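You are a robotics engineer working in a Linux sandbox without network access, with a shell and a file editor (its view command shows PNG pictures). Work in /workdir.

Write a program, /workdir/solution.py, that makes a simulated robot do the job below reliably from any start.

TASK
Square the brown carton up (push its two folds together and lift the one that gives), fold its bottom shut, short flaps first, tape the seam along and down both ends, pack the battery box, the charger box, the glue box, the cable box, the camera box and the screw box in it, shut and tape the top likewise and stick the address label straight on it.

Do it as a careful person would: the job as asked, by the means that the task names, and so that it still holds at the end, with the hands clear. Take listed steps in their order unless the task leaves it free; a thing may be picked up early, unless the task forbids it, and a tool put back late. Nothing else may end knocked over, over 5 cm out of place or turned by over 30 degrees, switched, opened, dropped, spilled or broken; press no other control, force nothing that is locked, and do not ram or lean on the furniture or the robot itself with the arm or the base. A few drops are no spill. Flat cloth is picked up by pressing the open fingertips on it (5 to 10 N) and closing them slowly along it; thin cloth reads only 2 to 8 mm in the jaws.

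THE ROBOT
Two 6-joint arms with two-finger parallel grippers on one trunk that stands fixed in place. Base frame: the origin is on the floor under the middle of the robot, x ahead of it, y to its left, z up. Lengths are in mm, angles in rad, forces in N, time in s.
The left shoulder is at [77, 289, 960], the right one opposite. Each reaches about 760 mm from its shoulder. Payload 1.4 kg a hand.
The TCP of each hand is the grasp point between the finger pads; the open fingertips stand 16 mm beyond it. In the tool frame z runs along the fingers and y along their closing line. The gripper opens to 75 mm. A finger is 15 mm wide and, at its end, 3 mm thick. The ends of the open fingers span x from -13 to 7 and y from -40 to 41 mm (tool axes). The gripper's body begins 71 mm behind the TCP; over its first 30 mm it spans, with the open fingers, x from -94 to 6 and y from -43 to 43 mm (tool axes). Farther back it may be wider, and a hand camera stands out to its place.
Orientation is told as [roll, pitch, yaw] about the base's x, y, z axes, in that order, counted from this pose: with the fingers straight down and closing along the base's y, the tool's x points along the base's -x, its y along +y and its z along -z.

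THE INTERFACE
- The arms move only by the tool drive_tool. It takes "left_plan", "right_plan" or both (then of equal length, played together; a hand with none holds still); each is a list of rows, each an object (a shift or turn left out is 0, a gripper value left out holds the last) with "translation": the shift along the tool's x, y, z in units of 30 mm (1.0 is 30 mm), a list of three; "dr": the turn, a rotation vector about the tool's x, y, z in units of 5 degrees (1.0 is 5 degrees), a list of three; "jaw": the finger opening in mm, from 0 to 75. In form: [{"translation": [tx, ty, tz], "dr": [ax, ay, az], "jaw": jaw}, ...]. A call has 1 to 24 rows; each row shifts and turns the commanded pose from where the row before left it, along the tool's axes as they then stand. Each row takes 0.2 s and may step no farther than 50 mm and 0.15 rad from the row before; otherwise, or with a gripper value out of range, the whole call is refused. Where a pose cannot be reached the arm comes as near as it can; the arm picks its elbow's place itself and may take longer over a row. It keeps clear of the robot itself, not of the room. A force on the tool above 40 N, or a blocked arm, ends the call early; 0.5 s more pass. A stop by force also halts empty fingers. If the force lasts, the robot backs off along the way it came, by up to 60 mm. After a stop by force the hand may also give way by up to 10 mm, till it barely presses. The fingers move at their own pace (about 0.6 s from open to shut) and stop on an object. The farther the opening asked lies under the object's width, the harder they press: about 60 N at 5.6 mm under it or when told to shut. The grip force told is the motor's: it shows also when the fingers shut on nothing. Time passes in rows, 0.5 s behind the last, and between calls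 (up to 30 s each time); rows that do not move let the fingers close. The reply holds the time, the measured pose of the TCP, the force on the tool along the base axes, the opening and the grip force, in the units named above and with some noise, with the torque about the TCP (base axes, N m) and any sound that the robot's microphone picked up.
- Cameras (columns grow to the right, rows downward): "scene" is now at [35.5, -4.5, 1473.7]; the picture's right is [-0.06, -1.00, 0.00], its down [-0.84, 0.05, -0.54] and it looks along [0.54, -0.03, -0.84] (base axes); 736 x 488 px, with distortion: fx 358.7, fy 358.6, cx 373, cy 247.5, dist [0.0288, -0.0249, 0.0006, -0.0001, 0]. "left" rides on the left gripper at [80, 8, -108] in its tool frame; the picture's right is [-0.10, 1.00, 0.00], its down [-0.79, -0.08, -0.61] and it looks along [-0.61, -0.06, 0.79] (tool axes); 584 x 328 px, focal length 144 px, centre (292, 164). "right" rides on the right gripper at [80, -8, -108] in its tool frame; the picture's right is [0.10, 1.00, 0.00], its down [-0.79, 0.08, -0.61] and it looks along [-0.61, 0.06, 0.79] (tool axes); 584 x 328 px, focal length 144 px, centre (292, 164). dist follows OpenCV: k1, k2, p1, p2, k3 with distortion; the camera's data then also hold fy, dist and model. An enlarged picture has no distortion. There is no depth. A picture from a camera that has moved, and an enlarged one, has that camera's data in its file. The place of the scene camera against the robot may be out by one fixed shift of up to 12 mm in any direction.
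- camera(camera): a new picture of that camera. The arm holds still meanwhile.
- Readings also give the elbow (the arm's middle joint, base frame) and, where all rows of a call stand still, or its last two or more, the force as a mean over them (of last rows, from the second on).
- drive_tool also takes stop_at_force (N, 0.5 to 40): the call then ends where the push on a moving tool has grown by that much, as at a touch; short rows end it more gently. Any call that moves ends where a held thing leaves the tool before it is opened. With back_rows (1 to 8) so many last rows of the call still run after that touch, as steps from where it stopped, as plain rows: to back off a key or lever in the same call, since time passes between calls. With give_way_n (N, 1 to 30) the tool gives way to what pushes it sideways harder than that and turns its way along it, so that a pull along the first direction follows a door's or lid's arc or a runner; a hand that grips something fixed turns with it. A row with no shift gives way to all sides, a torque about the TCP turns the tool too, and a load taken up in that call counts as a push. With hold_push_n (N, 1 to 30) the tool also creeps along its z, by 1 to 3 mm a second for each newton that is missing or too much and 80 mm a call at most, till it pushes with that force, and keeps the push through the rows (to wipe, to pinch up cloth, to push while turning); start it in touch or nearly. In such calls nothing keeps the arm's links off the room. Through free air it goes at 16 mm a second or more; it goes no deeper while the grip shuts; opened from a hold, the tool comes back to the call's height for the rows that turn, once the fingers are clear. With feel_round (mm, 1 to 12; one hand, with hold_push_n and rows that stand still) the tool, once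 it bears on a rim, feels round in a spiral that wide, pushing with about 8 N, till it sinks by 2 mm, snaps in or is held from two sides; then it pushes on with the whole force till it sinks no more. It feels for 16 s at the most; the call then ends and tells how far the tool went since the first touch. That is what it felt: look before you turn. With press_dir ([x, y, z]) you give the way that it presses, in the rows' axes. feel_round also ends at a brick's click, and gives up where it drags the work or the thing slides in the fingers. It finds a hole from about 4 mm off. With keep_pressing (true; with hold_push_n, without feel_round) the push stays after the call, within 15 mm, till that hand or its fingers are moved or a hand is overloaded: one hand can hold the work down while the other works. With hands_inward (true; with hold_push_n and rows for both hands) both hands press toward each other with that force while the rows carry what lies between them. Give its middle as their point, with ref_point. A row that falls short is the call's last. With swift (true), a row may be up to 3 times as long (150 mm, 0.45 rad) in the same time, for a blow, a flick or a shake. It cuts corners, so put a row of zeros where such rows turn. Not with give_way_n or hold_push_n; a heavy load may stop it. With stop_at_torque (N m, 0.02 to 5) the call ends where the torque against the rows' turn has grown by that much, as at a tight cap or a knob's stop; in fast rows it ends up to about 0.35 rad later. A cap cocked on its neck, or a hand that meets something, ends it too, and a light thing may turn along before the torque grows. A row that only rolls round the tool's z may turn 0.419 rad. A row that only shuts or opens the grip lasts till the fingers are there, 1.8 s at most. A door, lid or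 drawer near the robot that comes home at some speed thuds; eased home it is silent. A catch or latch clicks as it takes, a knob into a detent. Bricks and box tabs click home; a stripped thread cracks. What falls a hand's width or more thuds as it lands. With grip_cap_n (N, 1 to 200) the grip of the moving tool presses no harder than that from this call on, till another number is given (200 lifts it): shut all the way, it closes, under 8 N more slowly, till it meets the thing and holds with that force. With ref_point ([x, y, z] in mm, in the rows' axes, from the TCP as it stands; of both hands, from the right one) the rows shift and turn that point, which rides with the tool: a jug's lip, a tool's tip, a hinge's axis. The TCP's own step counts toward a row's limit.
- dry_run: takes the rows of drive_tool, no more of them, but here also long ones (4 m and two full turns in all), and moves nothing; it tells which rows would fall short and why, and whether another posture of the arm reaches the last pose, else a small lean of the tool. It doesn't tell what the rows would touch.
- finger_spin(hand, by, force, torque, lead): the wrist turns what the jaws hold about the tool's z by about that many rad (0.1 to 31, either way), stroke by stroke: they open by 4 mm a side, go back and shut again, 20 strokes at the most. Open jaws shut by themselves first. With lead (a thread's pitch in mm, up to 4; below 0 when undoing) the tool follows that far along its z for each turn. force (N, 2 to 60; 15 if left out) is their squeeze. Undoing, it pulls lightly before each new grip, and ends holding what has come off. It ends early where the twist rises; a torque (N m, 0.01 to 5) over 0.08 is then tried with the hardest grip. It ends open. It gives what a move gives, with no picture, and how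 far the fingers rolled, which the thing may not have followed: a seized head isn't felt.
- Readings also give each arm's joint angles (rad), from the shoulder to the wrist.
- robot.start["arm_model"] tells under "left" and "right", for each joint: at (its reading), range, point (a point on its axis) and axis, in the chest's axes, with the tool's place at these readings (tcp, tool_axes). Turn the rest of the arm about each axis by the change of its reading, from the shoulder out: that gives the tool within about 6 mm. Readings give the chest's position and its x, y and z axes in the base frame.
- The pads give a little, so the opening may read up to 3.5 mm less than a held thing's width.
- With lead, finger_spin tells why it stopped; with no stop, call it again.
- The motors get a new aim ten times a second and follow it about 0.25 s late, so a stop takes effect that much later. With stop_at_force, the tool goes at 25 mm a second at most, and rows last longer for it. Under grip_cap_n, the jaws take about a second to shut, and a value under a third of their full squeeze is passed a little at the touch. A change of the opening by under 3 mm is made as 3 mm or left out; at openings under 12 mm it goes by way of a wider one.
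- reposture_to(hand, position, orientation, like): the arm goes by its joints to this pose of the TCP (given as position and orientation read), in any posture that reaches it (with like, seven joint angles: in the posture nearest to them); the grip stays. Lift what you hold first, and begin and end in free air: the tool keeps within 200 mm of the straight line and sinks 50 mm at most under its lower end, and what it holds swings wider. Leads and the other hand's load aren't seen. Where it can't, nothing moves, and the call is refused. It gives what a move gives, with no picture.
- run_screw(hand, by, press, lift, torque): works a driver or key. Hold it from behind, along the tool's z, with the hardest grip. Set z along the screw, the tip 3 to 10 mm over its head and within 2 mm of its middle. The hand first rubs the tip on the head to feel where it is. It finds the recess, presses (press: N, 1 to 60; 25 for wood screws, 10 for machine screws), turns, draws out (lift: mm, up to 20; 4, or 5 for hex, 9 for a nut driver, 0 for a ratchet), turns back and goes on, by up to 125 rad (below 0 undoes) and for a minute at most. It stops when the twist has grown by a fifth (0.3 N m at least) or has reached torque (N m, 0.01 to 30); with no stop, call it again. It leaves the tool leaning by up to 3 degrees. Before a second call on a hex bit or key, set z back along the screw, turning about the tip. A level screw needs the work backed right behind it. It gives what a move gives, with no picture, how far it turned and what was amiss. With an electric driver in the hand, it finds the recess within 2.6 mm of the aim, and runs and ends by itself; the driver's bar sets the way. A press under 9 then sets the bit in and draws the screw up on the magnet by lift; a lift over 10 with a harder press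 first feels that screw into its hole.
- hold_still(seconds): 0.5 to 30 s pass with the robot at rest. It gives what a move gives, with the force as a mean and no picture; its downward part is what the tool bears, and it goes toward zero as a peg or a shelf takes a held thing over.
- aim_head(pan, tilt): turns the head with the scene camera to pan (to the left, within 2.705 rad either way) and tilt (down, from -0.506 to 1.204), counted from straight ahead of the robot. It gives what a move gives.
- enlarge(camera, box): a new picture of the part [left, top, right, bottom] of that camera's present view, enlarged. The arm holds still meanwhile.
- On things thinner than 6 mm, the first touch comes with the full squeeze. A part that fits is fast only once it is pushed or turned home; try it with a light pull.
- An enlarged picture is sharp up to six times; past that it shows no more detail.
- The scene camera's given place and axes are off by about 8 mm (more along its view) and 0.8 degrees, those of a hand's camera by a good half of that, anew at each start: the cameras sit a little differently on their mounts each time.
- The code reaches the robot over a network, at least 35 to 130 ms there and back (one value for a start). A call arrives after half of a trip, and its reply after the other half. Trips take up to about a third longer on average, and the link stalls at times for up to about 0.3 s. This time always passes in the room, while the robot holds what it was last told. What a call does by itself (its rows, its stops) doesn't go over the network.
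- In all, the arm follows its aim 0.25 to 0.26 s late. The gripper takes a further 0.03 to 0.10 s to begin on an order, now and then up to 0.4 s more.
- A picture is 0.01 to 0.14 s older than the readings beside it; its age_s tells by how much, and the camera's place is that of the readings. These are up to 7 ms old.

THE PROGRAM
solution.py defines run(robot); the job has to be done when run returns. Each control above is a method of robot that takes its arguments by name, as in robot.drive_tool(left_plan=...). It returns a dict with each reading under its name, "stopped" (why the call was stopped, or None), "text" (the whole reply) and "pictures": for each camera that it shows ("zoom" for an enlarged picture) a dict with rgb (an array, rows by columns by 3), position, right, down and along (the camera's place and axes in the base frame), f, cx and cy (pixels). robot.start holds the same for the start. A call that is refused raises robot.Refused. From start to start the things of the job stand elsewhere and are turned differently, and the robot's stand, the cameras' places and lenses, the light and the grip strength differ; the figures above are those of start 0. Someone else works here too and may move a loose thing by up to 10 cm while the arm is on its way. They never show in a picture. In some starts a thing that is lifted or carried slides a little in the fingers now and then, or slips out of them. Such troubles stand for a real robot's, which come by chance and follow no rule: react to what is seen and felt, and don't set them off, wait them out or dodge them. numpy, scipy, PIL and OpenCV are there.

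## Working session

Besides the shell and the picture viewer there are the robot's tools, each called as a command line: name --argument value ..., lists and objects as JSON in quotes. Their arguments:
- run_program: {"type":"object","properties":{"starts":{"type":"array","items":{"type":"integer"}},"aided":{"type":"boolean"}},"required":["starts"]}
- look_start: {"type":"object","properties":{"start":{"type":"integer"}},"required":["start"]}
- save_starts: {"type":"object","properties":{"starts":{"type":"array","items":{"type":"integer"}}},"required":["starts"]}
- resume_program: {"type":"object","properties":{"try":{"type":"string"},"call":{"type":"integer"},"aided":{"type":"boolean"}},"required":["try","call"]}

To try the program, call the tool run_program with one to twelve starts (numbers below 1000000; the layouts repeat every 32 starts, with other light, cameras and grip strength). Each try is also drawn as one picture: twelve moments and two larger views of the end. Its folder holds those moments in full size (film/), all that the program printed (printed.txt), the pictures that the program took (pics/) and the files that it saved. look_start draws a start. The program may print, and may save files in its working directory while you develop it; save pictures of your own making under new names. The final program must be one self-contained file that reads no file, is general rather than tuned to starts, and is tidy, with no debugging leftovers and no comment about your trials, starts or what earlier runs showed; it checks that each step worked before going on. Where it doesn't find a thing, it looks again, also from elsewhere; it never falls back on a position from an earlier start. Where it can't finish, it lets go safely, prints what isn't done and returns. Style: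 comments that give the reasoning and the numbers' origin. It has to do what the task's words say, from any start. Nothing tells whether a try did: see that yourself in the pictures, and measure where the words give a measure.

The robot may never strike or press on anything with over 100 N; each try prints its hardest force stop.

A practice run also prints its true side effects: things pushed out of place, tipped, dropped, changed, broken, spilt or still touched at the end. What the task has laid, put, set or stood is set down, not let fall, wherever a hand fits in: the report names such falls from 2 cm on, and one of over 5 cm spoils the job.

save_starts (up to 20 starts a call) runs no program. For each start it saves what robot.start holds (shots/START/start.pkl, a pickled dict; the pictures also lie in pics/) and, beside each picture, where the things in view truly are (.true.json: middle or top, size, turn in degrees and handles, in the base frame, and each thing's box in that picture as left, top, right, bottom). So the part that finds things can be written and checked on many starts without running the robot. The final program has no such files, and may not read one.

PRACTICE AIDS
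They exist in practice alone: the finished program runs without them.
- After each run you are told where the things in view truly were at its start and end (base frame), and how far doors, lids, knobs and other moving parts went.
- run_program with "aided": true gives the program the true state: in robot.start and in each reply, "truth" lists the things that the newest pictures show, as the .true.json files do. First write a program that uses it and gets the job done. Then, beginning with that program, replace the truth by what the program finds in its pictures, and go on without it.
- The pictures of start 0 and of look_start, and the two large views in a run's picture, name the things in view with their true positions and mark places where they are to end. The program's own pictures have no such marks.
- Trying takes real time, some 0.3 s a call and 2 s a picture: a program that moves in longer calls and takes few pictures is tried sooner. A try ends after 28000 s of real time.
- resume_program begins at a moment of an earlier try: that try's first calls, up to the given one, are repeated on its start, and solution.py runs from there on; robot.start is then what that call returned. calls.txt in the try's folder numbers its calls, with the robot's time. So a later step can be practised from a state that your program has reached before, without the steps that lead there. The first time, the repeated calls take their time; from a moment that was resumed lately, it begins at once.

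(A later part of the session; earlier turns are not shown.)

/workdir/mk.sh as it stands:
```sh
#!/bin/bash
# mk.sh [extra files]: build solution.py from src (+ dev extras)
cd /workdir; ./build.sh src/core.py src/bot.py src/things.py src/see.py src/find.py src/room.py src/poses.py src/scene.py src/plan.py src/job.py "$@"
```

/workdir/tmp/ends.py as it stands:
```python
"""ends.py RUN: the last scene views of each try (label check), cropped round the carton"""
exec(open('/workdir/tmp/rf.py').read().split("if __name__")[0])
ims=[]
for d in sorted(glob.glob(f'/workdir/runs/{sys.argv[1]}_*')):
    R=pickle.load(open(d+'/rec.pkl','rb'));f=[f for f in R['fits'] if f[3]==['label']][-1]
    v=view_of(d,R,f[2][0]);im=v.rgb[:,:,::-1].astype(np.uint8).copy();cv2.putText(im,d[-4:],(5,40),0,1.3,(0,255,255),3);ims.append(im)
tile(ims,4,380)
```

run_program --starts '[1176,1177,1178,1179,1180,1181,1182,1215,1188,1189,1202,1204]'

```text
start 1176: the program ran to its end; ended at 1398 s after 819 calls; force stops 0; side effects: none; picture: runs/144_start1176/film.png
truly, at the start (base frame, mm): brown carton middle [460.0, -189.0, 742.0], turned -74.0 degrees; battery box middle [487.0, 22.0, 749.0], turned 153.0 degrees; brown carton inside top [417.0, -201.0, 828.0], turned -74.0 degrees; charger box middle [323.0, 5.0, 757.0], turned 103.0 degrees; glue box middle [449.0, 125.0, 753.0], turned 155.0 degrees; cable box middle [571.0, 145.0, 752.0], turned 16.0 degrees; camera box middle [327.0, 138.0, 751.0], turned 152.0 degrees; screw box middle [316.0, 231.0, 750.0], turned 23.0 degrees; address label middle [626.0, 26.0, 815.0], turned -119.0 degrees; brown carton left bottom flap middle [364.0, -180.0, 749.0], turned to 0.0 degrees (shut 90.0, open 0.0);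 brown carton front bottom flap middle [370.0, -215.0, 742.0], turned to 0.1 degrees (shut 90.0, open 0.0); brown carton left wall middle [451.0, -155.0, 749.0], turned to 2.0 degrees (shut 90.0, open 0.0); brown carton back bottom flap middle [417.0, -378.0, 752.0], turned to 0.0 degrees (shut 90.0, open 0.0); brown carton left top flap middle [537.0, -130.0, 749.0], turned to 0.0 degrees (shut 90.0, open 0.0); brown carton back wall middle [507.0, -352.0, 752.0], turned to 178.0 degrees (shut 90.0, open 0.0); brown carton front top flap middle [551.0, -163.0, 742.0], turned to 0.0 degrees (shut 90.0, open 0.0)
truly, at the end (base frame, mm): brown carton middle [490.0, -46.0, 792.0], turned -45.0 degrees; address label middle [402.0, -142.0, 845.0], turned -135.0 degrees; red tape gun middle [468.0, -573.0, 769.0], turned 5.0 degrees
truly, parts that move: brown carton left bottom flap turns from 90 (shut) to 0 (open) degrees: 0 at the start, -0.3 to 157.7 on the way, 89.7 at the end; brown carton front bottom flap turns from 90 (shut) to 0 (open) degrees: 0.1 at the start, -1.5 to 90.5 on the way, 90 at the end; brown carton left wall turns from 90 (shut) to 0 (open) degrees: 2 at the start, 2 to 93.3 on the way, 91.3 at the end; brown carton back bottom flap turns from 90 (shut) to 0 (open) degrees: 0 at the start, -1.7 to 90.5 on the way, 90 at the end; brown carton left top flap turns from 90 (shut) to 0 (open) degrees: 0 at the start, 0 to 155.4 on the way, 91.8 at the end; brown carton back wall turns from 90 (shut) to 0 (open) degrees: 178 at the start, 45 to 178 on the way, 88.7 at the end; brown carton front top flap turns from 90 (shut) to 0 (open) degrees: 0 at the start, -0.3 to 90.3 on the way, 90.3 at the end; brown carton back top flap turns from 90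 (shut) to 0 (open) degrees: -0.1 at the start, -0.1 to 90.4 on the way, 90.2 at the end
make room: a move was cut short (stopped in row 6 (right hand): the held thing left the tool; the commanded pose is now the measured one)
the gun has slipped out
pack the charger box: a move was cut short (stopped in row 5 (left hand): the held thing left the tool; the commanded pose is now the measured one)
the charger has slipped out
The parcel is packed, taped and labelled.

start 1177: the program ran to its end; ended at 1391 s after 776 calls; force stops 0; side effects: none; picture: runs/144_start1177/film.png
truly, at the start (base frame, mm): brown carton middle [490.0, -105.0, 742.0], turned -90.0 degrees; battery box middle [387.0, 116.0, 749.0], turned -144.0 degrees; brown carton inside top [445.0, -105.0, 828.0], turned -90.0 degrees; charger box middle [601.0, 267.0, 757.0], turned 140.0 degrees; glue box middle [444.0, 211.0, 753.0], turned -178.0 degrees; cable box middle [515.0, 85.0, 752.0], turned -2.0 degrees; camera box middle [432.0, 336.0, 751.0], turned -15.0 degrees; screw box middle [550.0, 158.0, 750.0], turned -67.0 degrees; address label middle [665.0, 150.0, 815.0], turned -90.0 degrees; brown carton left bottom flap middle [400.0, -70.0, 749.0], turned to 0.0 degrees (shut 90.0, open 0.0); brown carton front bottom flap middle [396.0, -105.0, 742.0], turned to 0.0 degrees (shut 90.0, open 0.0); brown carton back bottom flap middle [396.0, -275.0, 752.0], turned to 0.0 degrees (shut 90.0, open 0.0); brown carton left wall middle [490.0, -70.0, 749.0], turned to 2.0 degrees (shut 90.0, open 0.0); brown carton back wall middle [490.0, -275.0, 752.0], turned to 178.0 degrees (shut 90.0, open 0.0); brown carton left top flap middle [580.0, -70.0, 749.0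], turned to 0.0 degrees (shut 90.0, open 0.0); brown carton back top flap middle [584.0, -275.0, 752.0], turned to 0.0 degrees (shut 90.0, open 0.0)
truly, at the end (base frame, mm): brown carton middle [512.0, -8.0, 792.0], turned -43.0 degrees; address label middle [427.0, -106.0, 845.0], turned -133.0 degrees; red tape gun middle [495.0, -565.0, 769.0], turned -8.0 degrees
truly, parts that move: brown carton left bottom flap turns from 90 (shut) to 0 (open) degrees: 0 at the start, 0 to 153.8 on the way, 89.7 at the end; brown carton front bottom flap turns from 90 (shut) to 0 (open) degrees: 0 at the start, -0.1 to 90.4 on the way, 90 at the end; brown carton back bottom flap turns from 90 (shut) to 0 (open) degrees: 0 at the start, 0 to 90.4 on the way, 90 at the end; brown carton left wall turns from 90 (shut) to 0 (open) degrees: 2 at the start, 2 to 93 on the way, 87.7 at the end; brown carton back wall turns from 90 (shut) to 0 (open) degrees: 178 at the start, 45 to 178 on the way, 92.3 at the end; brown carton left top flap turns from 90 (shut) to 0 (open) degrees: 0 at the start, -1.5 to 160.4 on the way, 94.7 at the end; brown carton back top flap turns from 90 (shut) to 0 (open) degrees: 0 at the start, 0 to 90.3 on the way, 90.1 at the end; brown carton front top flap turns from 90 (shut) to 0 (open) degrees: 0 at the start, -1.5 to 90.4 on the way, 90.3 at the end
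The parcel is packed, taped and labelled.

start 1178: the program ran to its end; ended at 1291 s after 706 calls; force stops 0; side effects: none; picture: runs/144_start1178/film.png
truly, at the start (base frame, mm): brown carton middle [390.0, -155.0, 742.0], turned -90.0 degrees; battery box middle [256.0, 39.0, 749.0], turned 30.0 degrees; brown carton inside top [345.0, -155.0, 828.0], turned -90.0 degrees; charger box middle [313.0, 295.0, 757.0], turned 63.0 degrees; glue box middle [221.0, 191.0, 753.0], turned -89.0 degrees; cable box middle [287.0, 148.0, 752.0], turned 101.0 degrees; camera box middle [505.0, 207.0, 751.0], turned 126.0 degrees; screw box middle [414.0, 137.0, 750.0], turned -177.0 degrees; address label middle [565.0, 100.0, 815.0], turned -90.0 degrees; brown carton left bottom flap middle [300.0, -120.0, 749.0], turned to 0.0 degrees (shut 90.0, open 0.0); brown carton front bottom flap middle [296.0, -155.0, 742.0], turned to 0.0 degrees (shut 90.0, open 0.0); brown carton left wall middle [390.0, -120.0, 749.0], turned to 2.0 degrees (shut 90.0, open 0.0); brown carton left top flap middle [480.0, -120.0, 749.0], turned to 0.0 degrees (shut 90.0, open 0.0); brown carton front top flap middle [484.0, -155.0, 742.0], turned to 0.0 degrees (shut 90.0, open 0.0); brown carton back bottom flap middle [296.0, -325.0, 752.0], turned to 0.0 degrees (shut 90.0, open 0.0); brown carton back wall middle [390.0, -325.0, 752.0], turned to 178.0 degrees (shut 90.0, open 0.0)
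truly, at the end (base frame, mm): brown carton middle [480.0, -58.0, 792.0], turned -49.0 degrees; address label middle [382.0, -145.0, 845.0], turned -139.0 degrees; red tape gun middle [393.0, -620.0, 769.0], turned -5.0 degrees
truly, parts that move: brown carton left bottom flap turns from 90 (shut) to 0 (open) degrees: 0 at the start, -0.4 to 162.5 on the way, 89.7 at the end; brown carton front bottom flap turns from 90 (shut) to 0 (open) degrees: 0 at the start, -0.7 to 90.4 on the way, 90 at the end; brown carton left wall turns from 90 (shut) to 0 (open) degrees: 2 at the start, 2 to 93 on the way, 91.7 at the end; brown carton left top flap turns from 90 (shut) to 0 (open) degrees: 0 at the start, 0 to 154.1 on the way, 91 at the end; brown carton front top flap turns from 90 (shut) to 0 (open) degrees: 0 at the start, -0.1 to 90.3 on the way, 90.2 at the end; brown carton back bottom flap turns from 90 (shut) to 0 (open) degrees: 0 at the start, -0.5 to 90.5 on the way, 90 at the end; brown carton back wall turns from 90 (shut) to 0 (open) degrees: 178 at the start, 45 to 178 on the way, 88.3 at the end; brown carton back top flap turns from 90 (shut) to 0 (open) degrees: 0 at the start, 0 to 90.3 on the way, 90.1 at the end
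The parcel is packed, taped and labelled.

start 1179: the program ran to its end; ended at 1413 s after 778 calls; force stops 0; side effects: none; picture: runs/144_start1179/film.png
truly, at the start (base frame, mm): brown carton middle [404.0, -111.0, 742.0], turned -77.0 degrees; battery box middle [307.0, 142.0, 749.0], turned 89.0 degrees; brown carton inside top [360.0, -121.0, 828.0], turned -77.0 degrees; charger box middle [429.0, 88.0, 757.0], turned -25.0 degrees; glue box middle [388.0, 211.0, 753.0], turned 76.0 degrees; cable box middle [511.0, 286.0, 752.0], turned 159.0 degrees; camera box middle [324.0, 370.0, 751.0], turned 158.0 degrees; screw box middle [587.0, -37.0, 750.0], turned 19.0 degrees; address label middle [565.0, 150.0, 815.0], turned -90.0 degrees; brown carton left bottom flap middle [308.0, -97.0, 749.0], turned to 0.0 degrees (shut 90.0, open 0.0); brown carton front bottom flap middle [312.0, -132.0, 742.0], turned to 0.0 degrees (shut 90.0, open 0.0); brown carton left wall middle [396.0, -77.0, 749.0], turned to 2.0 degrees (shut 90.0, open 0.0); brown carton left top flap middle [483.0, -57.0, 749.0], turned to 0.0 degrees (shut 90.0, open 0.0); brown carton front top flap middle [495.0, -90.0, 742.0], turned to 0.0 degrees (shut 90.0, open 0.0); brown carton back bottom flap middle [351.0, -298.0, 752.0], turned to 0.0 degrees (shut 90.0, open 0.0); brown carton back wall middle [442.0, -277.0, 752.0], turned to 178.0 degrees (shut 90.0, open 0.0)
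truly, at the end (base frame, mm): brown carton middle [485.0, -11.0, 792.0], turned -44.0 degrees; address label middle [402.0, -109.0, 845.0], turned -133.0 degrees; red tape gun middle [440.0, -617.0, 769.0], turned -5.0 degrees
truly, parts that move: brown carton left bottom flap turns from 90 (shut) to 0 (open) degrees: 0 at the start, 0 to 159.2 on the way, 89.7 at the end; brown carton front bottom flap turns from 90 (shut) to 0 (open) degrees: 0 at the start, -0.1 to 90.5 on the way, 90 at the end; brown carton left wall turns from 90 (shut) to 0 (open) degrees: 2 at the start, 2 to 93.6 on the way, 88.6 at the end; brown carton left top flap turns from 90 (shut) to 0 (open) degrees: 0 at the start, -0.7 to 160.6 on the way, 94.7 at the end; brown carton front top flap turns from 90 (shut) to 0 (open) degrees: 0 at the start, -1.4 to 90.4 on the way, 90.3 at the end; brown carton back bottom flap turns from 90 (shut) to 0 (open) degrees: 0 at the start, 0 to 90.4 on the way, 90 at the end; brown carton back wall turns from 90 (shut) to 0 (open) degrees: 178 at the start, 45 to 178 on the way, 91.4 at the end; brown carton back top flap turns from 90 (shut) to 0 (open) degrees: 0 at the start, -0.4 to 90.4 on the way, 90.1 at the end
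The parcel is packed, taped and labelled.

start 1180: the program ran to its end; ended at 1329 s after 730 calls; force stops 0; side effects: none; picture: runs/144_start1180/film.png
truly, at the start (base frame, mm): brown carton middle [440.0, -105.0, 742.0], turned -90.0 degrees; battery box middle [359.0, 137.0, 749.0], turned -175.0 degrees; brown carton inside top [395.0, -105.0, 828.0], turned -90.0 degrees; charger box middle [634.0, 0.0, 757.0], turned -127.0 degrees; glue box middle [317.0, 244.0, 753.0], turned 180.0 degrees; cable box middle [511.0, 201.0, 752.0], turned 155.0 degrees; camera box middle [464.0, 308.0, 751.0], turned 115.0 degrees; screw box middle [334.0, 314.0, 750.0], turned -146.0 degrees; address label middle [615.0, 150.0, 815.0], turned -90.0 degrees; brown carton left bottom flap middle [350.0, -70.0, 749.0], turned to 0.0 degrees (shut 90.0, open 0.0); brown carton front bottom flap middle [346.0, -105.0, 742.0], turned to 0.0 degrees (shut 90.0, open 0.0); brown carton left wall middle [440.0, -70.0, 749.0], turned to 2.0 degrees (shut 90.0, open 0.0); brown carton back bottom flap middle [346.0, -275.0, 752.0], turned to 0.0 degrees (shut 90.0, open 0.0); brown carton left top flap middle [530.0, -70.0, 749.0], turned to 0.0 degrees (shut 90.0, open 0.0); brown carton front top flap middle [534.0, -105.0, 742.0], turned to 0.0 degrees (shut 90.0, open 0.0); brown carton back wall middle [440.0, -275.0, 752.0], turned to 178.0 degrees (shut 90.0, open 0.0)
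truly, at the end (base frame, mm): brown carton middle [517.0, -13.0, 792.0], turned -41.0 degrees; address label middle [431.0, -114.0, 845.0], turned -131.0 degrees; red tape gun middle [447.0, -572.0, 769.0], turned 4.0 degrees
truly, parts that move: brown carton left bottom flap turns from 90 (shut) to 0 (open) degrees: 0 at the start, -0.4 to 158.5 on the way, 89.7 at the end; brown carton front bottom flap turns from 90 (shut) to 0 (open) degrees: 0 at the start, -0.1 to 90.4 on the way, 90 at the end; brown carton left wall turns from 90 (shut) to 0 (open) degrees: 2 at the start, 2 to 93 on the way, 91.9 at the end; brown carton back bottom flap turns from 90 (shut) to 0 (open) degrees: 0 at the start, 0 to 90.4 on the way, 90 at the end; brown carton left top flap turns from 90 (shut) to 0 (open) degrees: 0 at the start, 0 to 154.3 on the way, 91.2 at the end; brown carton front top flap turns from 90 (shut) to 0 (open) degrees: 0 at the start, -1.5 to 90.3 on the way, 90.3 at the end; brown carton back wall turns from 90 (shut) to 0 (open) degrees: 178 at the start, 45 to 178 on the way, 88.1 at the end; brown carton back top flap turns from 90 (shut) to 0 (open) degrees: 0 at the start, 0 to 90.3 on the way, 90.1 at the end
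The parcel is packed, taped and labelled.

start 1181: the program ran to its end; ended at 1317 s after 729 calls; force stops 0; side effects: none; picture: runs/144_start1181/film.png
truly, at the start (base frame, mm): battery box middle [277.0, 181.0, 749.0], turned 154.0 degrees; brown carton inside top [405.0, -115.0, 828.0], turned -126.0 degrees; charger box middle [266.0, 331.0, 757.0], turned 54.0 degrees; glue box middle [481.0, 118.0, 753.0], turned -2.0 degrees; cable box middle [423.0, 299.0, 752.0], turned -15.0 degrees; camera box middle [430.0, 206.0, 751.0], turned -176.0 degrees; screw box middle [323.0, 86.0, 750.0], turned -94.0 degrees; address label middle [596.0, 82.0, 815.0], turned -84.0 degrees; brown carton front bottom flap middle [366.0, -86.0, 742.0], turned to 0.0 degrees (shut 90.0, open 0.0); brown carton left bottom flap middle [389.0, -60.0, 749.0], turned to 0.0 degrees (shut 90.0, open 0.0); brown carton back bottom flap middle [266.0, -224.0, 752.0], turned to 0.0 degrees (shut 90.0, open 0.0); brown carton right bottom flap middle [248.0, -255.0, 745.0], turned to -0.0 degrees (shut 90.0, open 0.0); brown carton left wall middle [462.0, -113.0, 749.0], turned to 2.0 degrees (shut 90.0, open 0.0); brown carton back wall middle [342.0, -279.0, 752.0], turned to 178.0 degrees (shut 90.0, open 0.0); label feeder middle [622.0, 85.0, 777.0], turned -84.0 degrees; brown carton left top flap middle [535.0, -166.0, 749.0], turned to 0.0 degrees (shut 90.0, open 0.0)
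truly, at the end (base frame, mm): brown carton middle [483.0, -74.0, 792.0], turned -45.0 degrees; address label middle [392.0, -172.0, 845.0], turned -134.0 degrees; red tape gun middle [477.0, -615.0, 769.0], turned 3.0 degrees
truly, parts that move: brown carton front bottom flap turns from 90 (shut) to 0 (open) degrees: 0 at the start, -0.1 to 90.5 on the way, 90 at the end; brown carton left bottom flap turns from 90 (shut) to 0 (open) degrees: 0 at the start, -0.1 to 157.7 on the way, 89.7 at the end; brown carton back bottom flap turns from 90 (shut) to 0 (open) degrees: 0 at the start, 0 to 90.4 on the way, 90 at the end; brown carton right bottom flap turns from 90 (shut) to 0 (open) degrees: -0 at the start, -0 to 151.6 on the way, 89.7 at the end; brown carton left wall turns from 90 (shut) to 0 (open) degrees: 2 at the start, 2 to 94.8 on the way, 88.7 at the end; brown carton back wall turns from 90 (shut) to 0 (open) degrees: 178 at the start, 45 to 178 on the way, 91.3 at the end; brown carton left top flap turns from 90 (shut) to 0 (open) degrees: 0 at the start, 0 to 158.5 on the way, 93.4 at the end; brown carton front top flap turns from 90 (shut) to 0 (open) degrees: 0 at the start, -1.4 to 90.4 on the way, 90.3 at the end
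The parcel is packed, taped and labelled.

start 1182: the program ran to its end; ended at 1481 s after 793 calls; force stops 0; side effects: none; picture: runs/144_start1182/film.png
truly, at the start (base frame, mm): battery box middle [304.0, 70.0, 749.0], turned 155.0 degrees; brown carton inside top [345.0, -105.0, 828.0], turned -90.0 degrees; charger box middle [273.0, 309.0, 757.0], turned 111.0 degrees; glue box middle [516.0, 278.0, 753.0], turned 138.0 degrees; cable box middle [560.0, -31.0, 752.0], turned 93.0 degrees; camera box middle [395.0, 165.0, 751.0], turned 3.0 degrees; screw box middle [375.0, 315.0, 750.0], turned -161.0 degrees; address label middle [565.0, 150.0, 815.0], turned -90.0 degrees; brown carton left bottom flap middle [300.0, -70.0, 749.0], turned to 0.0 degrees (shut 90.0, open 0.0); brown carton front bottom flap middle [296.0, -105.0, 742.0], turned to 0.0 degrees (shut 90.0, open 0.0); brown carton left wall middle [390.0, -70.0, 749.0], turned to 2.0 degrees (shut 90.0, open 0.0); brown carton left top flap middle [480.0, -70.0, 749.0], turned to 0.0 degrees (shut 90.0, open 0.0); brown carton front top flap middle [484.0, -105.0, 742.0], turned to 0.0 degrees (shut 90.0, open 0.0); brown carton back bottom flap middle [296.0, -275.0, 752.0], turned to 0.0 degrees (shut 90.0, open 0.0); brown carton back wall middle [390.0, -275.0, 752.0], turned to 178.0 degrees (shut 90.0, open 0.0); brown carton back top flap middle [484.0, -275.0, 752.0], turned to 0.0 degrees (shut 90.0, open 0.0)
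truly, at the end (base frame, mm): brown carton middle [496.0, -59.0, 792.0], turned -45.0 degrees; address label middle [406.0, -156.0, 845.0], turned -135.0 degrees; red tape gun middle [394.0, -574.0, 769.0], turned 5.0 degrees
truly, parts that move: brown carton left bottom flap turns from 90 (shut) to 0 (open) degrees: 0 at the start, 0 to 156 on the way, 89.7 at the end; brown carton front bottom flap turns from 90 (shut) to 0 (open) degrees: 0 at the start, -2 to 90.4 on the way, 90 at the end; brown carton left wall turns from 90 (shut) to 0 (open) degrees: 2 at the start, 2 to 93 on the way, 91.1 at the end; brown carton left top flap turns from 90 (shut) to 0 (open) degrees: 0 at the start, 0 to 153.7 on the way, 90.8 at the end; brown carton front top flap turns from 90 (shut) to 0 (open) degrees: 0 at the start, -0.2 to 90.4 on the way, 90.3 at the end; brown carton back bottom flap turns from 90 (shut) to 0 (open) degrees: 0 at the start, -2.1 to 90.5 on the way, 90 at the end; brown carton back wall turns from 90 (shut) to 0 (open) degrees: 178 at the start, 45 to 178 on the way, 88.9 at the end; brown carton back top flap turns from 90 (shut) to 0 (open) degrees: 0 at the start, 0 to 90.4 on the way, 90.1 at the end
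square the carton up: the right fold did not give
The parcel is packed, taped and labelled.

start 1215: the program ran to its end; ended at 1416 s after 802 calls; force stops 0; side effects: none; picture: runs/144_start1215/film.png
truly, at the start (base frame, mm): brown carton middle [416.0, -159.0, 742.0], turned -84.0 degrees; battery box middle [328.0, 129.0, 749.0], turned -31.0 degrees; brown carton inside top [372.0, -164.0, 828.0], turned -84.0 degrees; charger box middle [671.0, 226.0, 757.0], turned -136.0 degrees; glue box middle [369.0, 299.0, 753.0], turned -85.0 degrees; cable box middle [423.0, 5.0, 752.0], turned 3.0 degrees; camera box middle [554.0, 219.0, 751.0], turned 177.0 degrees; screw box middle [463.0, 127.0, 750.0], turned -125.0 degrees; address label middle [615.0, 100.0, 815.0], turned -90.0 degrees; brown carton left bottom flap middle [323.0, -133.0, 749.0], turned to 0.0 degrees (shut 90.0, open 0.0); brown carton front bottom flap middle [323.0, -169.0, 742.0], turned to 0.0 degrees (shut 90.0, open 0.0); brown carton left wall middle [413.0, -124.0, 749.0], turned to 2.0 degrees (shut 90.0, open 0.0); brown carton back bottom flap middle [340.0, -338.0, 752.0], turned to 0.0 degrees (shut 90.0, open 0.0); brown carton left top flap middle [502.0, -116.0, 749.0], turned to 0.0 degrees (shut 90.0, open 0.0); brown carton back wall middle [433.0, -328.0, 752.0], turned to 178.0 degrees (shut 90.0, open 0.0); brown carton front top flap middle [509.0, -150.0, 742.0], turned to 0.0 degrees (shut 90.0, open 0.0)
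truly, at the end (base frame, mm): brown carton middle [515.0, -49.0, 792.0], turned -47.0 degrees; address label middle [423.0, -137.0, 845.0], turned -135.0 degrees; red tape gun middle [485.0, -567.0, 769.0], turned 12.0 degrees
truly, parts that move: brown carton left bottom flap turns from 90 (shut) to 0 (open) degrees: 0 at the start, -0.7 to 153 on the way, 89.7 at the end; brown carton front bottom flap turns from 90 (shut) to 0 (open) degrees: 0 at the start, -1.8 to 90.4 on the way, 90 at the end; brown carton left wall turns from 90 (shut) to 0 (open) degrees: 2 at the start, 2 to 93 on the way, 88.4 at the end; brown carton back bottom flap turns from 90 (shut) to 0 (open) degrees: 0 at the start, -1.8 to 90.4 on the way, 90 at the end; brown carton left top flap turns from 90 (shut) to 0 (open) degrees: 0 at the start, 0 to 156.3 on the way, 92.4 at the end; brown carton back wall turns from 90 (shut) to 0 (open) degrees: 178 at the start, 45 to 178 on the way, 91.6 at the end; brown carton front top flap turns from 90 (shut) to 0 (open) degrees: 0 at the start, -1.5 to 90.3 on the way, 90.2 at the end; brown carton back top flap turns from 90 (shut) to 0 (open) degrees: 0 at the start, 0 to 90.3 on the way, 90.1 at the end
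The parcel is packed, taped and labelled.

start 1188: the program ran to its end; ended at 1568 s after 898 calls; force stops 0; side effects: none; picture: runs/144_start1188/film.png
truly, at the start (base frame, mm): battery box middle [385.0, -65.0, 749.0], turned 2.0 degrees; brown carton inside top [484.0, -221.0, 828.0], turned -90.0 degrees; charger box middle [469.0, -19.0, 757.0], turned 85.0 degrees; glue box middle [373.0, 155.0, 753.0], turned 14.0 degrees; cable box middle [545.0, -24.0, 752.0], turned 69.0 degrees; camera box middle [480.0, 163.0, 751.0], turned -36.0 degrees; screw box middle [622.0, 127.0, 750.0], turned 40.0 degrees; address label middle [665.0, 0.0, 815.0], turned -90.0 degrees; brown carton left bottom flap middle [439.0, -186.0, 749.0], turned to 0.0 degrees (shut 90.0, open 0.0); brown carton front bottom flap middle [435.0, -221.0, 742.0], turned to 0.0 degrees (shut 90.0, open 0.0); brown carton left wall middle [529.0, -186.0, 749.0], turned to 2.0 degrees (shut 90.0, open 0.0); brown carton back bottom flap middle [435.0, -391.0, 752.0], turned to 0.0 degrees (shut 90.0, open 0.0); brown carton back wall middle [528.0, -391.0, 752.0], turned to 178.0 degrees (shut 90.0, open 0.0); brown carton left top flap middle [619.0, -186.0, 749.0], turned to 0.0 degrees (shut 90.0, open 0.0); brown carton front top flap middle [623.0, -221.0, 742.0], turned to 0.0 degrees (shut 90.0, open 0.0); label feeder middle [691.0, 0.0, 777.0], turned -90.0 degrees
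truly, at the end (base frame, mm): brown carton middle [468.0, -70.0, 792.0], turned -46.0 degrees; address label middle [376.0, -172.0, 845.0], turned -136.0 degrees; brown carton back wall middle [346.0, -194.0, 792.0], turned to 91.1 degrees (shut 90.0, open 0.0)
truly, parts that move: brown carton left bottom flap turns from 90 (shut) to 0 (open) degrees: 0 at the start, -1.7 to 156.2 on the way, 89.7 at the end; brown carton front bottom flap turns from 90 (shut) to 0 (open) degrees: 0 at the start, -0.1 to 90.5 on the way, 90 at the end; brown carton left wall turns from 90 (shut) to 0 (open) degrees: 2 at the start, 2 to 92.9 on the way, 88.9 at the end; brown carton back bottom flap turns from 90 (shut) to 0 (open) degrees: 0 at the start, 0 to 90.4 on the way, 90 at the end; brown carton back wall turns from 90 (shut) to 0 (open) degrees: 178 at the start, 45 to 178 on the way, 91.1 at the end; brown carton left top flap turns from 90 (shut) to 0 (open) degrees: 0 at the start, -0.7 to 155.5 on the way, 91.6 at the end; brown carton front top flap turns from 90 (shut) to 0 (open) degrees: 0 at the start, -1.4 to 90.4 on the way, 90.3 at the end; brown carton back top flap turns from 90 (shut) to 0 (open) degrees: 0 at the start, -0.5 to 90.3 on the way, 90.1 at the end
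The parcel is packed, taped and labelled.

start 1189: the program ran to its end; ended at 1511 s after 837 calls; force stops 0; side effects: none; picture: runs/144_start1189/film.png
truly, at the start (base frame, mm): brown carton middle [440.0, -255.0, 742.0], turned -90.0 degrees; battery box middle [345.0, -55.0, 749.0], turned 165.0 degrees; brown carton inside top [395.0, -255.0, 828.0], turned -90.0 degrees; charger box middle [329.0, 20.0, 757.0], turned -3.0 degrees; glue box middle [391.0, 116.0, 753.0], turned 82.0 degrees; cable box middle [518.0, -70.0, 752.0], turned -33.0 degrees; camera box middle [508.0, 45.0, 751.0], turned -125.0 degrees; screw box middle [291.0, 178.0, 750.0], turned -126.0 degrees; address label middle [615.0, 0.0, 815.0], turned -90.0 degrees; brown carton left bottom flap middle [350.0, -220.0, 749.0], turned to 0.0 degrees (shut 90.0, open 0.0); brown carton front bottom flap middle [346.0, -255.0, 742.0], turned to 0.0 degrees (shut 90.0, open 0.0); brown carton left wall middle [440.0, -220.0, 749.0], turned to 2.0 degrees (shut 90.0, open 0.0); brown carton back bottom flap middle [346.0, -425.0, 752.0], turned to 0.0 degrees (shut 90.0, open 0.0); brown carton back wall middle [440.0, -425.0, 752.0], turned to 178.0 degrees (shut 90.0, open 0.0); brown carton left top flap middle [530.0, -220.0, 749.0], turned to 0.0 degrees (shut 90.0, open 0.0); brown carton front top flap middle [534.0, -255.0, 742.0], turned to 0.0 degrees (shut 90.0, open 0.0)
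truly, at the end (base frame, mm): brown carton middle [434.0, -78.0, 792.0], turned -46.0 degrees; address label middle [338.0, -170.0, 845.0], turned -136.0 degrees; red tape gun middle [440.0, -716.0, 769.0], turned -5.0 degrees; brown carton back wall middle [313.0, -203.0, 792.0], turned to 92.2 degrees (shut 90.0, open 0.0); brown carton back top flap middle [344.0, -173.0, 843.0], turned to 90.0 degrees (shut 90.0, open 0.0)
truly, parts that move: brown carton left bottom flap turns from 90 (shut) to 0 (open) degrees: 0 at the start, -0.3 to 155.7 on the way, 89.7 at the end; brown carton front bottom flap turns from 90 (shut) to 0 (open) degrees: 0 at the start, -0.1 to 90.4 on the way, 90 at the end; brown carton left wall turns from 90 (shut) to 0 (open) degrees: 2 at the start, 2 to 93 on the way, 87.8 at the end; brown carton back bottom flap turns from 90 (shut) to 0 (open) degrees: 0 at the start, 0 to 90.4 on the way, 90 at the end; brown carton back wall turns from 90 (shut) to 0 (open) degrees: 178 at the start, 45 to 178 on the way, 92.2 at the end; brown carton left top flap turns from 90 (shut) to 0 (open) degrees: 0 at the start, -1.3 to 160.1 on the way, 94.6 at the end; brown carton front top flap turns from 90 (shut) to 0 (open) degrees: 0 at the start, -1.5 to 90.4 on the way, 90.2 at the end; brown carton back top flap turns from 90 (shut) to 0 (open) degrees: 0 at the start, 0 to 90.3 on the way, 90 at the end
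pack the screw box: a move was cut short (stopped in row 9 (left hand): the held thing left the tool; the commanded pose is now the measured one)
the screw has slipped out
The parcel is packed, taped and labelled.

start 1202: the program ran to its end; ended at 1469 s after 806 calls; force stops 0; side effects: none; picture: runs/144_start1202/film.png
truly, at the start (base frame, mm): brown carton middle [364.0, -332.0, 742.0], turned -91.0 degrees; battery box middle [304.0, -118.0, 749.0], turned 38.0 degrees; brown carton inside top [320.0, -331.0, 828.0], turned -91.0 degrees; charger box middle [377.0, 21.0, 757.0], turned 16.0 degrees; glue box middle [275.0, 40.0, 753.0], turned 54.0 degrees; cable box middle [442.0, -74.0, 752.0], turned -14.0 degrees; camera box middle [328.0, 143.0, 751.0], turned 112.0 degrees; screw box middle [482.0, 42.0, 750.0], turned -46.0 degrees; address label middle [581.0, 20.0, 815.0], turned -90.0 degrees; brown carton left bottom flap middle [275.0, -295.0, 749.0], turned to 0.0 degrees (shut 90.0, open 0.0); brown carton left wall middle [365.0, -297.0, 749.0], turned to 2.0 degrees (shut 90.0, open 0.0); brown carton front bottom flap middle [271.0, -330.0, 742.0], turned to 0.0 degrees (shut 90.0, open 0.0); brown carton left top flap middle [455.0, -299.0, 749.0], turned to 0.0 degrees (shut 90.0, open 0.0); brown carton front top flap middle [458.0, -335.0, 742.0], turned to 0.0 degrees (shut 90.0, open 0.0); brown carton back wall middle [360.0, -502.0, 752.0], turned to 178.0 degrees (shut 90.0, open 0.0); brown carton back bottom flap middle [267.0, -500.0, 752.0], turned to 0.0 degrees (shut 90.0, open 0.0)
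truly, at the end (base frame, mm): brown carton middle [522.0, -102.0, 792.0], turned -60.0 degrees; address label middle [408.0, -175.0, 845.0], turned -150.0 degrees; red tape gun middle [435.0, -679.0, 769.0], turned -8.0 degrees
truly, parts that move: brown carton left bottom flap turns from 90 (shut) to 0 (open) degrees: 0 at the start, -0.3 to 156.4 on the way, 89.7 at the end; brown carton left wall turns from 90 (shut) to 0 (open) degrees: 2 at the start, 2 to 93 on the way, 92 at the end; brown carton front bottom flap turns from 90 (shut) to 0 (open) degrees: 0 at the start, -2.7 to 90.4 on the way, 90 at the end; brown carton left top flap turns from 90 (shut) to 0 (open) degrees: 0 at the start, 0 to 150.6 on the way, 90 at the end; brown carton front top flap turns from 90 (shut) to 0 (open) degrees: 0 at the start, 0 to 90.3 on the way, 90.2 at the end; brown carton back wall turns from 90 (shut) to 0 (open) degrees: 178 at the start, 45 to 178 on the way, 88 at the end; brown carton back bottom flap turns from 90 (shut) to 0 (open) degrees: 0 at the start, -3.1 to 90.5 on the way, 90 at the end; brown carton back top flap turns from 90 (shut) to 0 (open) degrees: 0 at the start, 0 to 90.3 on the way, 90.1 at the end
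The parcel is packed, taped and labelled.

start 1204: the program ran to its end; ended at 1636 s after 907 calls; force stops 0; side effects: none; picture: runs/144_start1204/film.png
truly, at the start (base frame, mm): brown carton middle [395.0, -302.0, 742.0], turned -9.0 degrees; battery box middle [323.0, -38.0, 749.0], turned -24.0 degrees; brown carton inside top [389.0, -346.0, 828.0], turned -9.0 degrees; charger box middle [346.0, 79.0, 757.0], turned -108.0 degrees; glue box middle [499.0, 49.0, 753.0], turned -120.0 degrees; cable box middle [452.0, -96.0, 752.0], turned 103.0 degrees; camera box middle [543.0, -86.0, 751.0], turned -55.0 degrees; screw box middle [578.0, 164.0, 750.0], turned -51.0 degrees; address label middle [633.0, -51.0, 815.0], turned -83.0 degrees; brown carton left wall middle [361.0, -297.0, 749.0], turned to 2.0 degrees (shut 90.0, open 0.0); brown carton left top flap middle [375.0, -208.0, 749.0], turned to 0.0 degrees (shut 90.0, open 0.0); brown carton front top flap middle [410.0, -209.0, 742.0], turned to 0.0 degrees (shut 90.0, open 0.0); brown carton left bottom flap middle [347.0, -385.0, 749.0], turned to 0.0 degrees (shut 90.0, open 0.0); brown carton front bottom flap middle [381.0, -395.0, 742.0], turned to 0.0 degrees (shut 90.0, open 0.0); brown carton back wall middle [563.0, -328.0, 752.0], turned to 178.0 degrees (shut 90.0, open 0.0); brown carton back top flap middle [578.0, -235.0, 752.0], turned to 0.0 degrees (shut 90.0, open 0.0)
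truly, at the end (base frame, mm): brown carton middle [440.0, -164.0, 792.0], turned -43.0 degrees; address label middle [351.0, -267.0, 845.0], turned -133.0 degrees; brown carton back wall middle [317.0, -286.0, 792.0], turned to 88.0 degrees (shut 90.0, open 0.0); brown carton back top flap middle [346.0, -255.0, 843.0], turned to 90.1 degrees (shut 90.0, open 0.0); brown carton right top flap middle [437.0, -278.0, 837.0], turned to 93.0 degrees (shut 90.0, open 0.0); brown carton left top flap middle [320.0, -173.0, 839.0], turned to 90.0 degrees (shut 90.0, open 0.0); brown carton right wall middle [467.0, -309.0, 792.0], turned to 92.0 degrees (shut 90.0, open 0.0)
truly, parts that move: brown carton left wall turns from 90 (shut) to 0 (open) degrees: 2 at the start, 2 to 93.1 on the way, 92 at the end; brown carton left top flap turns from 90 (shut) to 0 (open) degrees: 0 at the start, -1.5 to 152 on the way, 90 at the end; brown carton front top flap turns from 90 (shut) to 0 (open) degrees: 0 at the start, 0 to 90.4 on the way, 90.3 at the end; brown carton left bottom flap turns from 90 (shut) to 0 (open) degrees: 0 at the start, -0.4 to 160 on the way, 89.7 at the end; brown carton front bottom flap turns from 90 (shut) to 0 (open) degrees: 0 at the start, -1.7 to 90.4 on the way, 90 at the end; brown carton back wall turns from 90 (shut) to 0 (open) degrees: 178 at the start, 45 to 178 on the way, 88 at the end; brown carton back top flap turns from 90 (shut) to 0 (open) degrees: 0 at the start, -0.2 to 90.3 on the way, 90.1 at the end; brown carton right top flap turns from 90 (shut) to 0 (open) degrees: -0 at the start, -0 to 157.3 on the way, 93 at the end
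The parcel is packed, taped and labelled.
```

```bash
cd /workdir && python3 -W ignore tmp/ends.py 144 | tail -20 && ./mk.sh && wc solution.py && grep -n -i 'debug\|dbg\|pickle\|open(' solution.py | head
```

```text
  2693  17949 142154 solution.py
```

View /workdir/tmp/t.png

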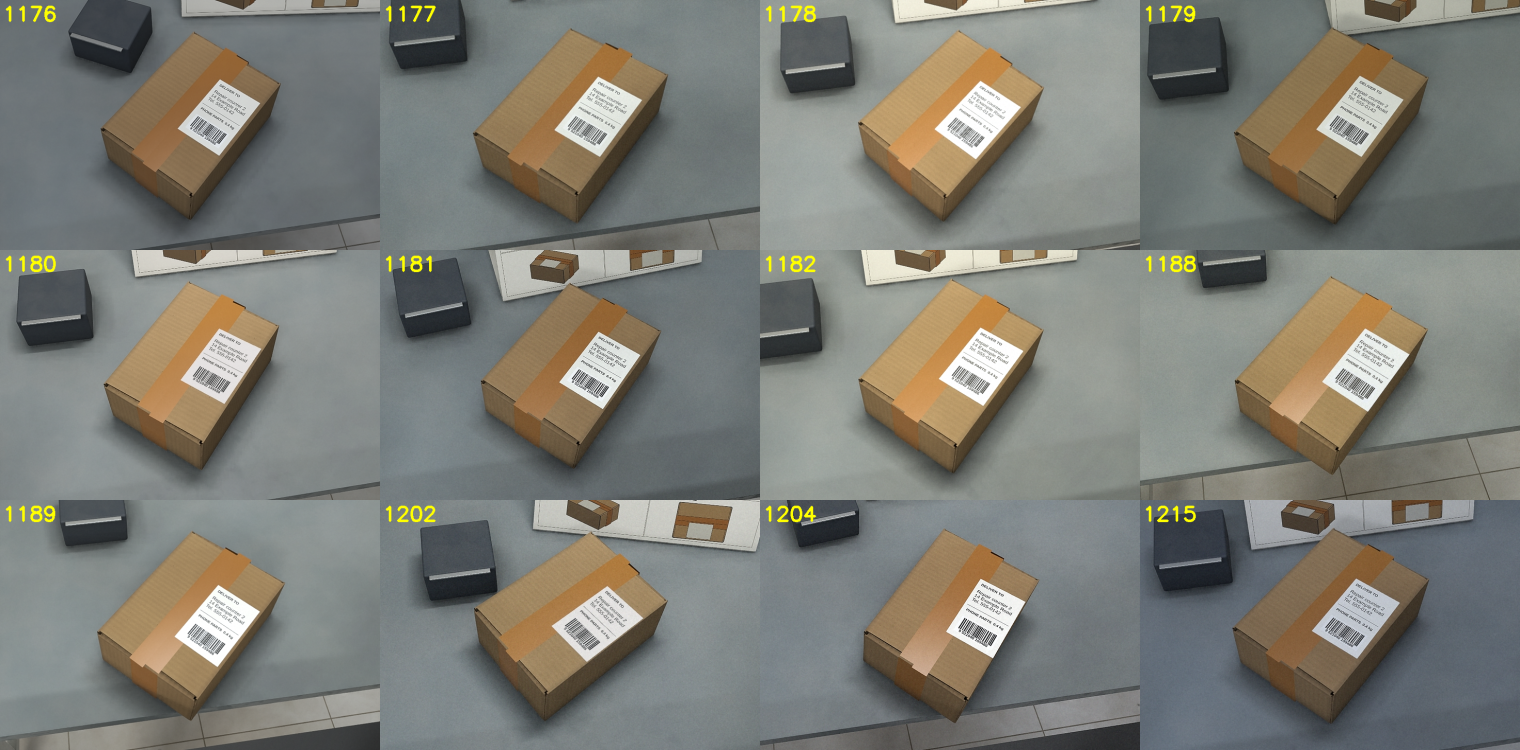

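```bash
cd /workdir && cp solution.py tmp/solution_final_a.py && python3 -c "import ast,sys; ast.parse(open('solution.py').read()); print('ok')" && md5sum solution.py && sed -n 1,40p solution.py
```

```text
ok
5b659aa0aa6e3d7d9bd69b6bdca12775  solution.py
"""Squares a carton up, shuts and tapes its bottom, packs six boxes in it, shuts and tapes its top and labels it.

Things are found by fitting their outlines to the cameras' pictures; the same fit tells the errors of the cameras and
the arms. The joints are soft, so a force is made by commanding them beyond where they are to be. Every step begins
and ends with a look, and is begun again if something is amiss.

Lengths are in mm, forces in N, joint angles in rad and all other angles in degrees. A pose is a position and a
rotation matrix in the base frame; a place is x, y and yaw on the table.
"""
import contextlib
import functools
import itertools
import math

import cv2
import numpy as np
from scipy.linalg import block_diag
from scipy.spatial.transform import Rotation

TABLE = 740.0
X, Y, Z = np.eye(3)
DOWN = np.diag([-1.0, 1.0, -1.0])
LEVEL = np.column_stack([-Z, Y, X])
HANDS = ("left", "right")
SIDE = {"left": 1.0, "right": -1.0}


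def vec(*a):
    return np.array(a, float)


def both(of_hand):
    return {hand: of_hand(hand) for hand in HANDS}


def unit(v):
    return np.asarray(v, float) / np.linalg.norm(v)


def sin(degrees):
```

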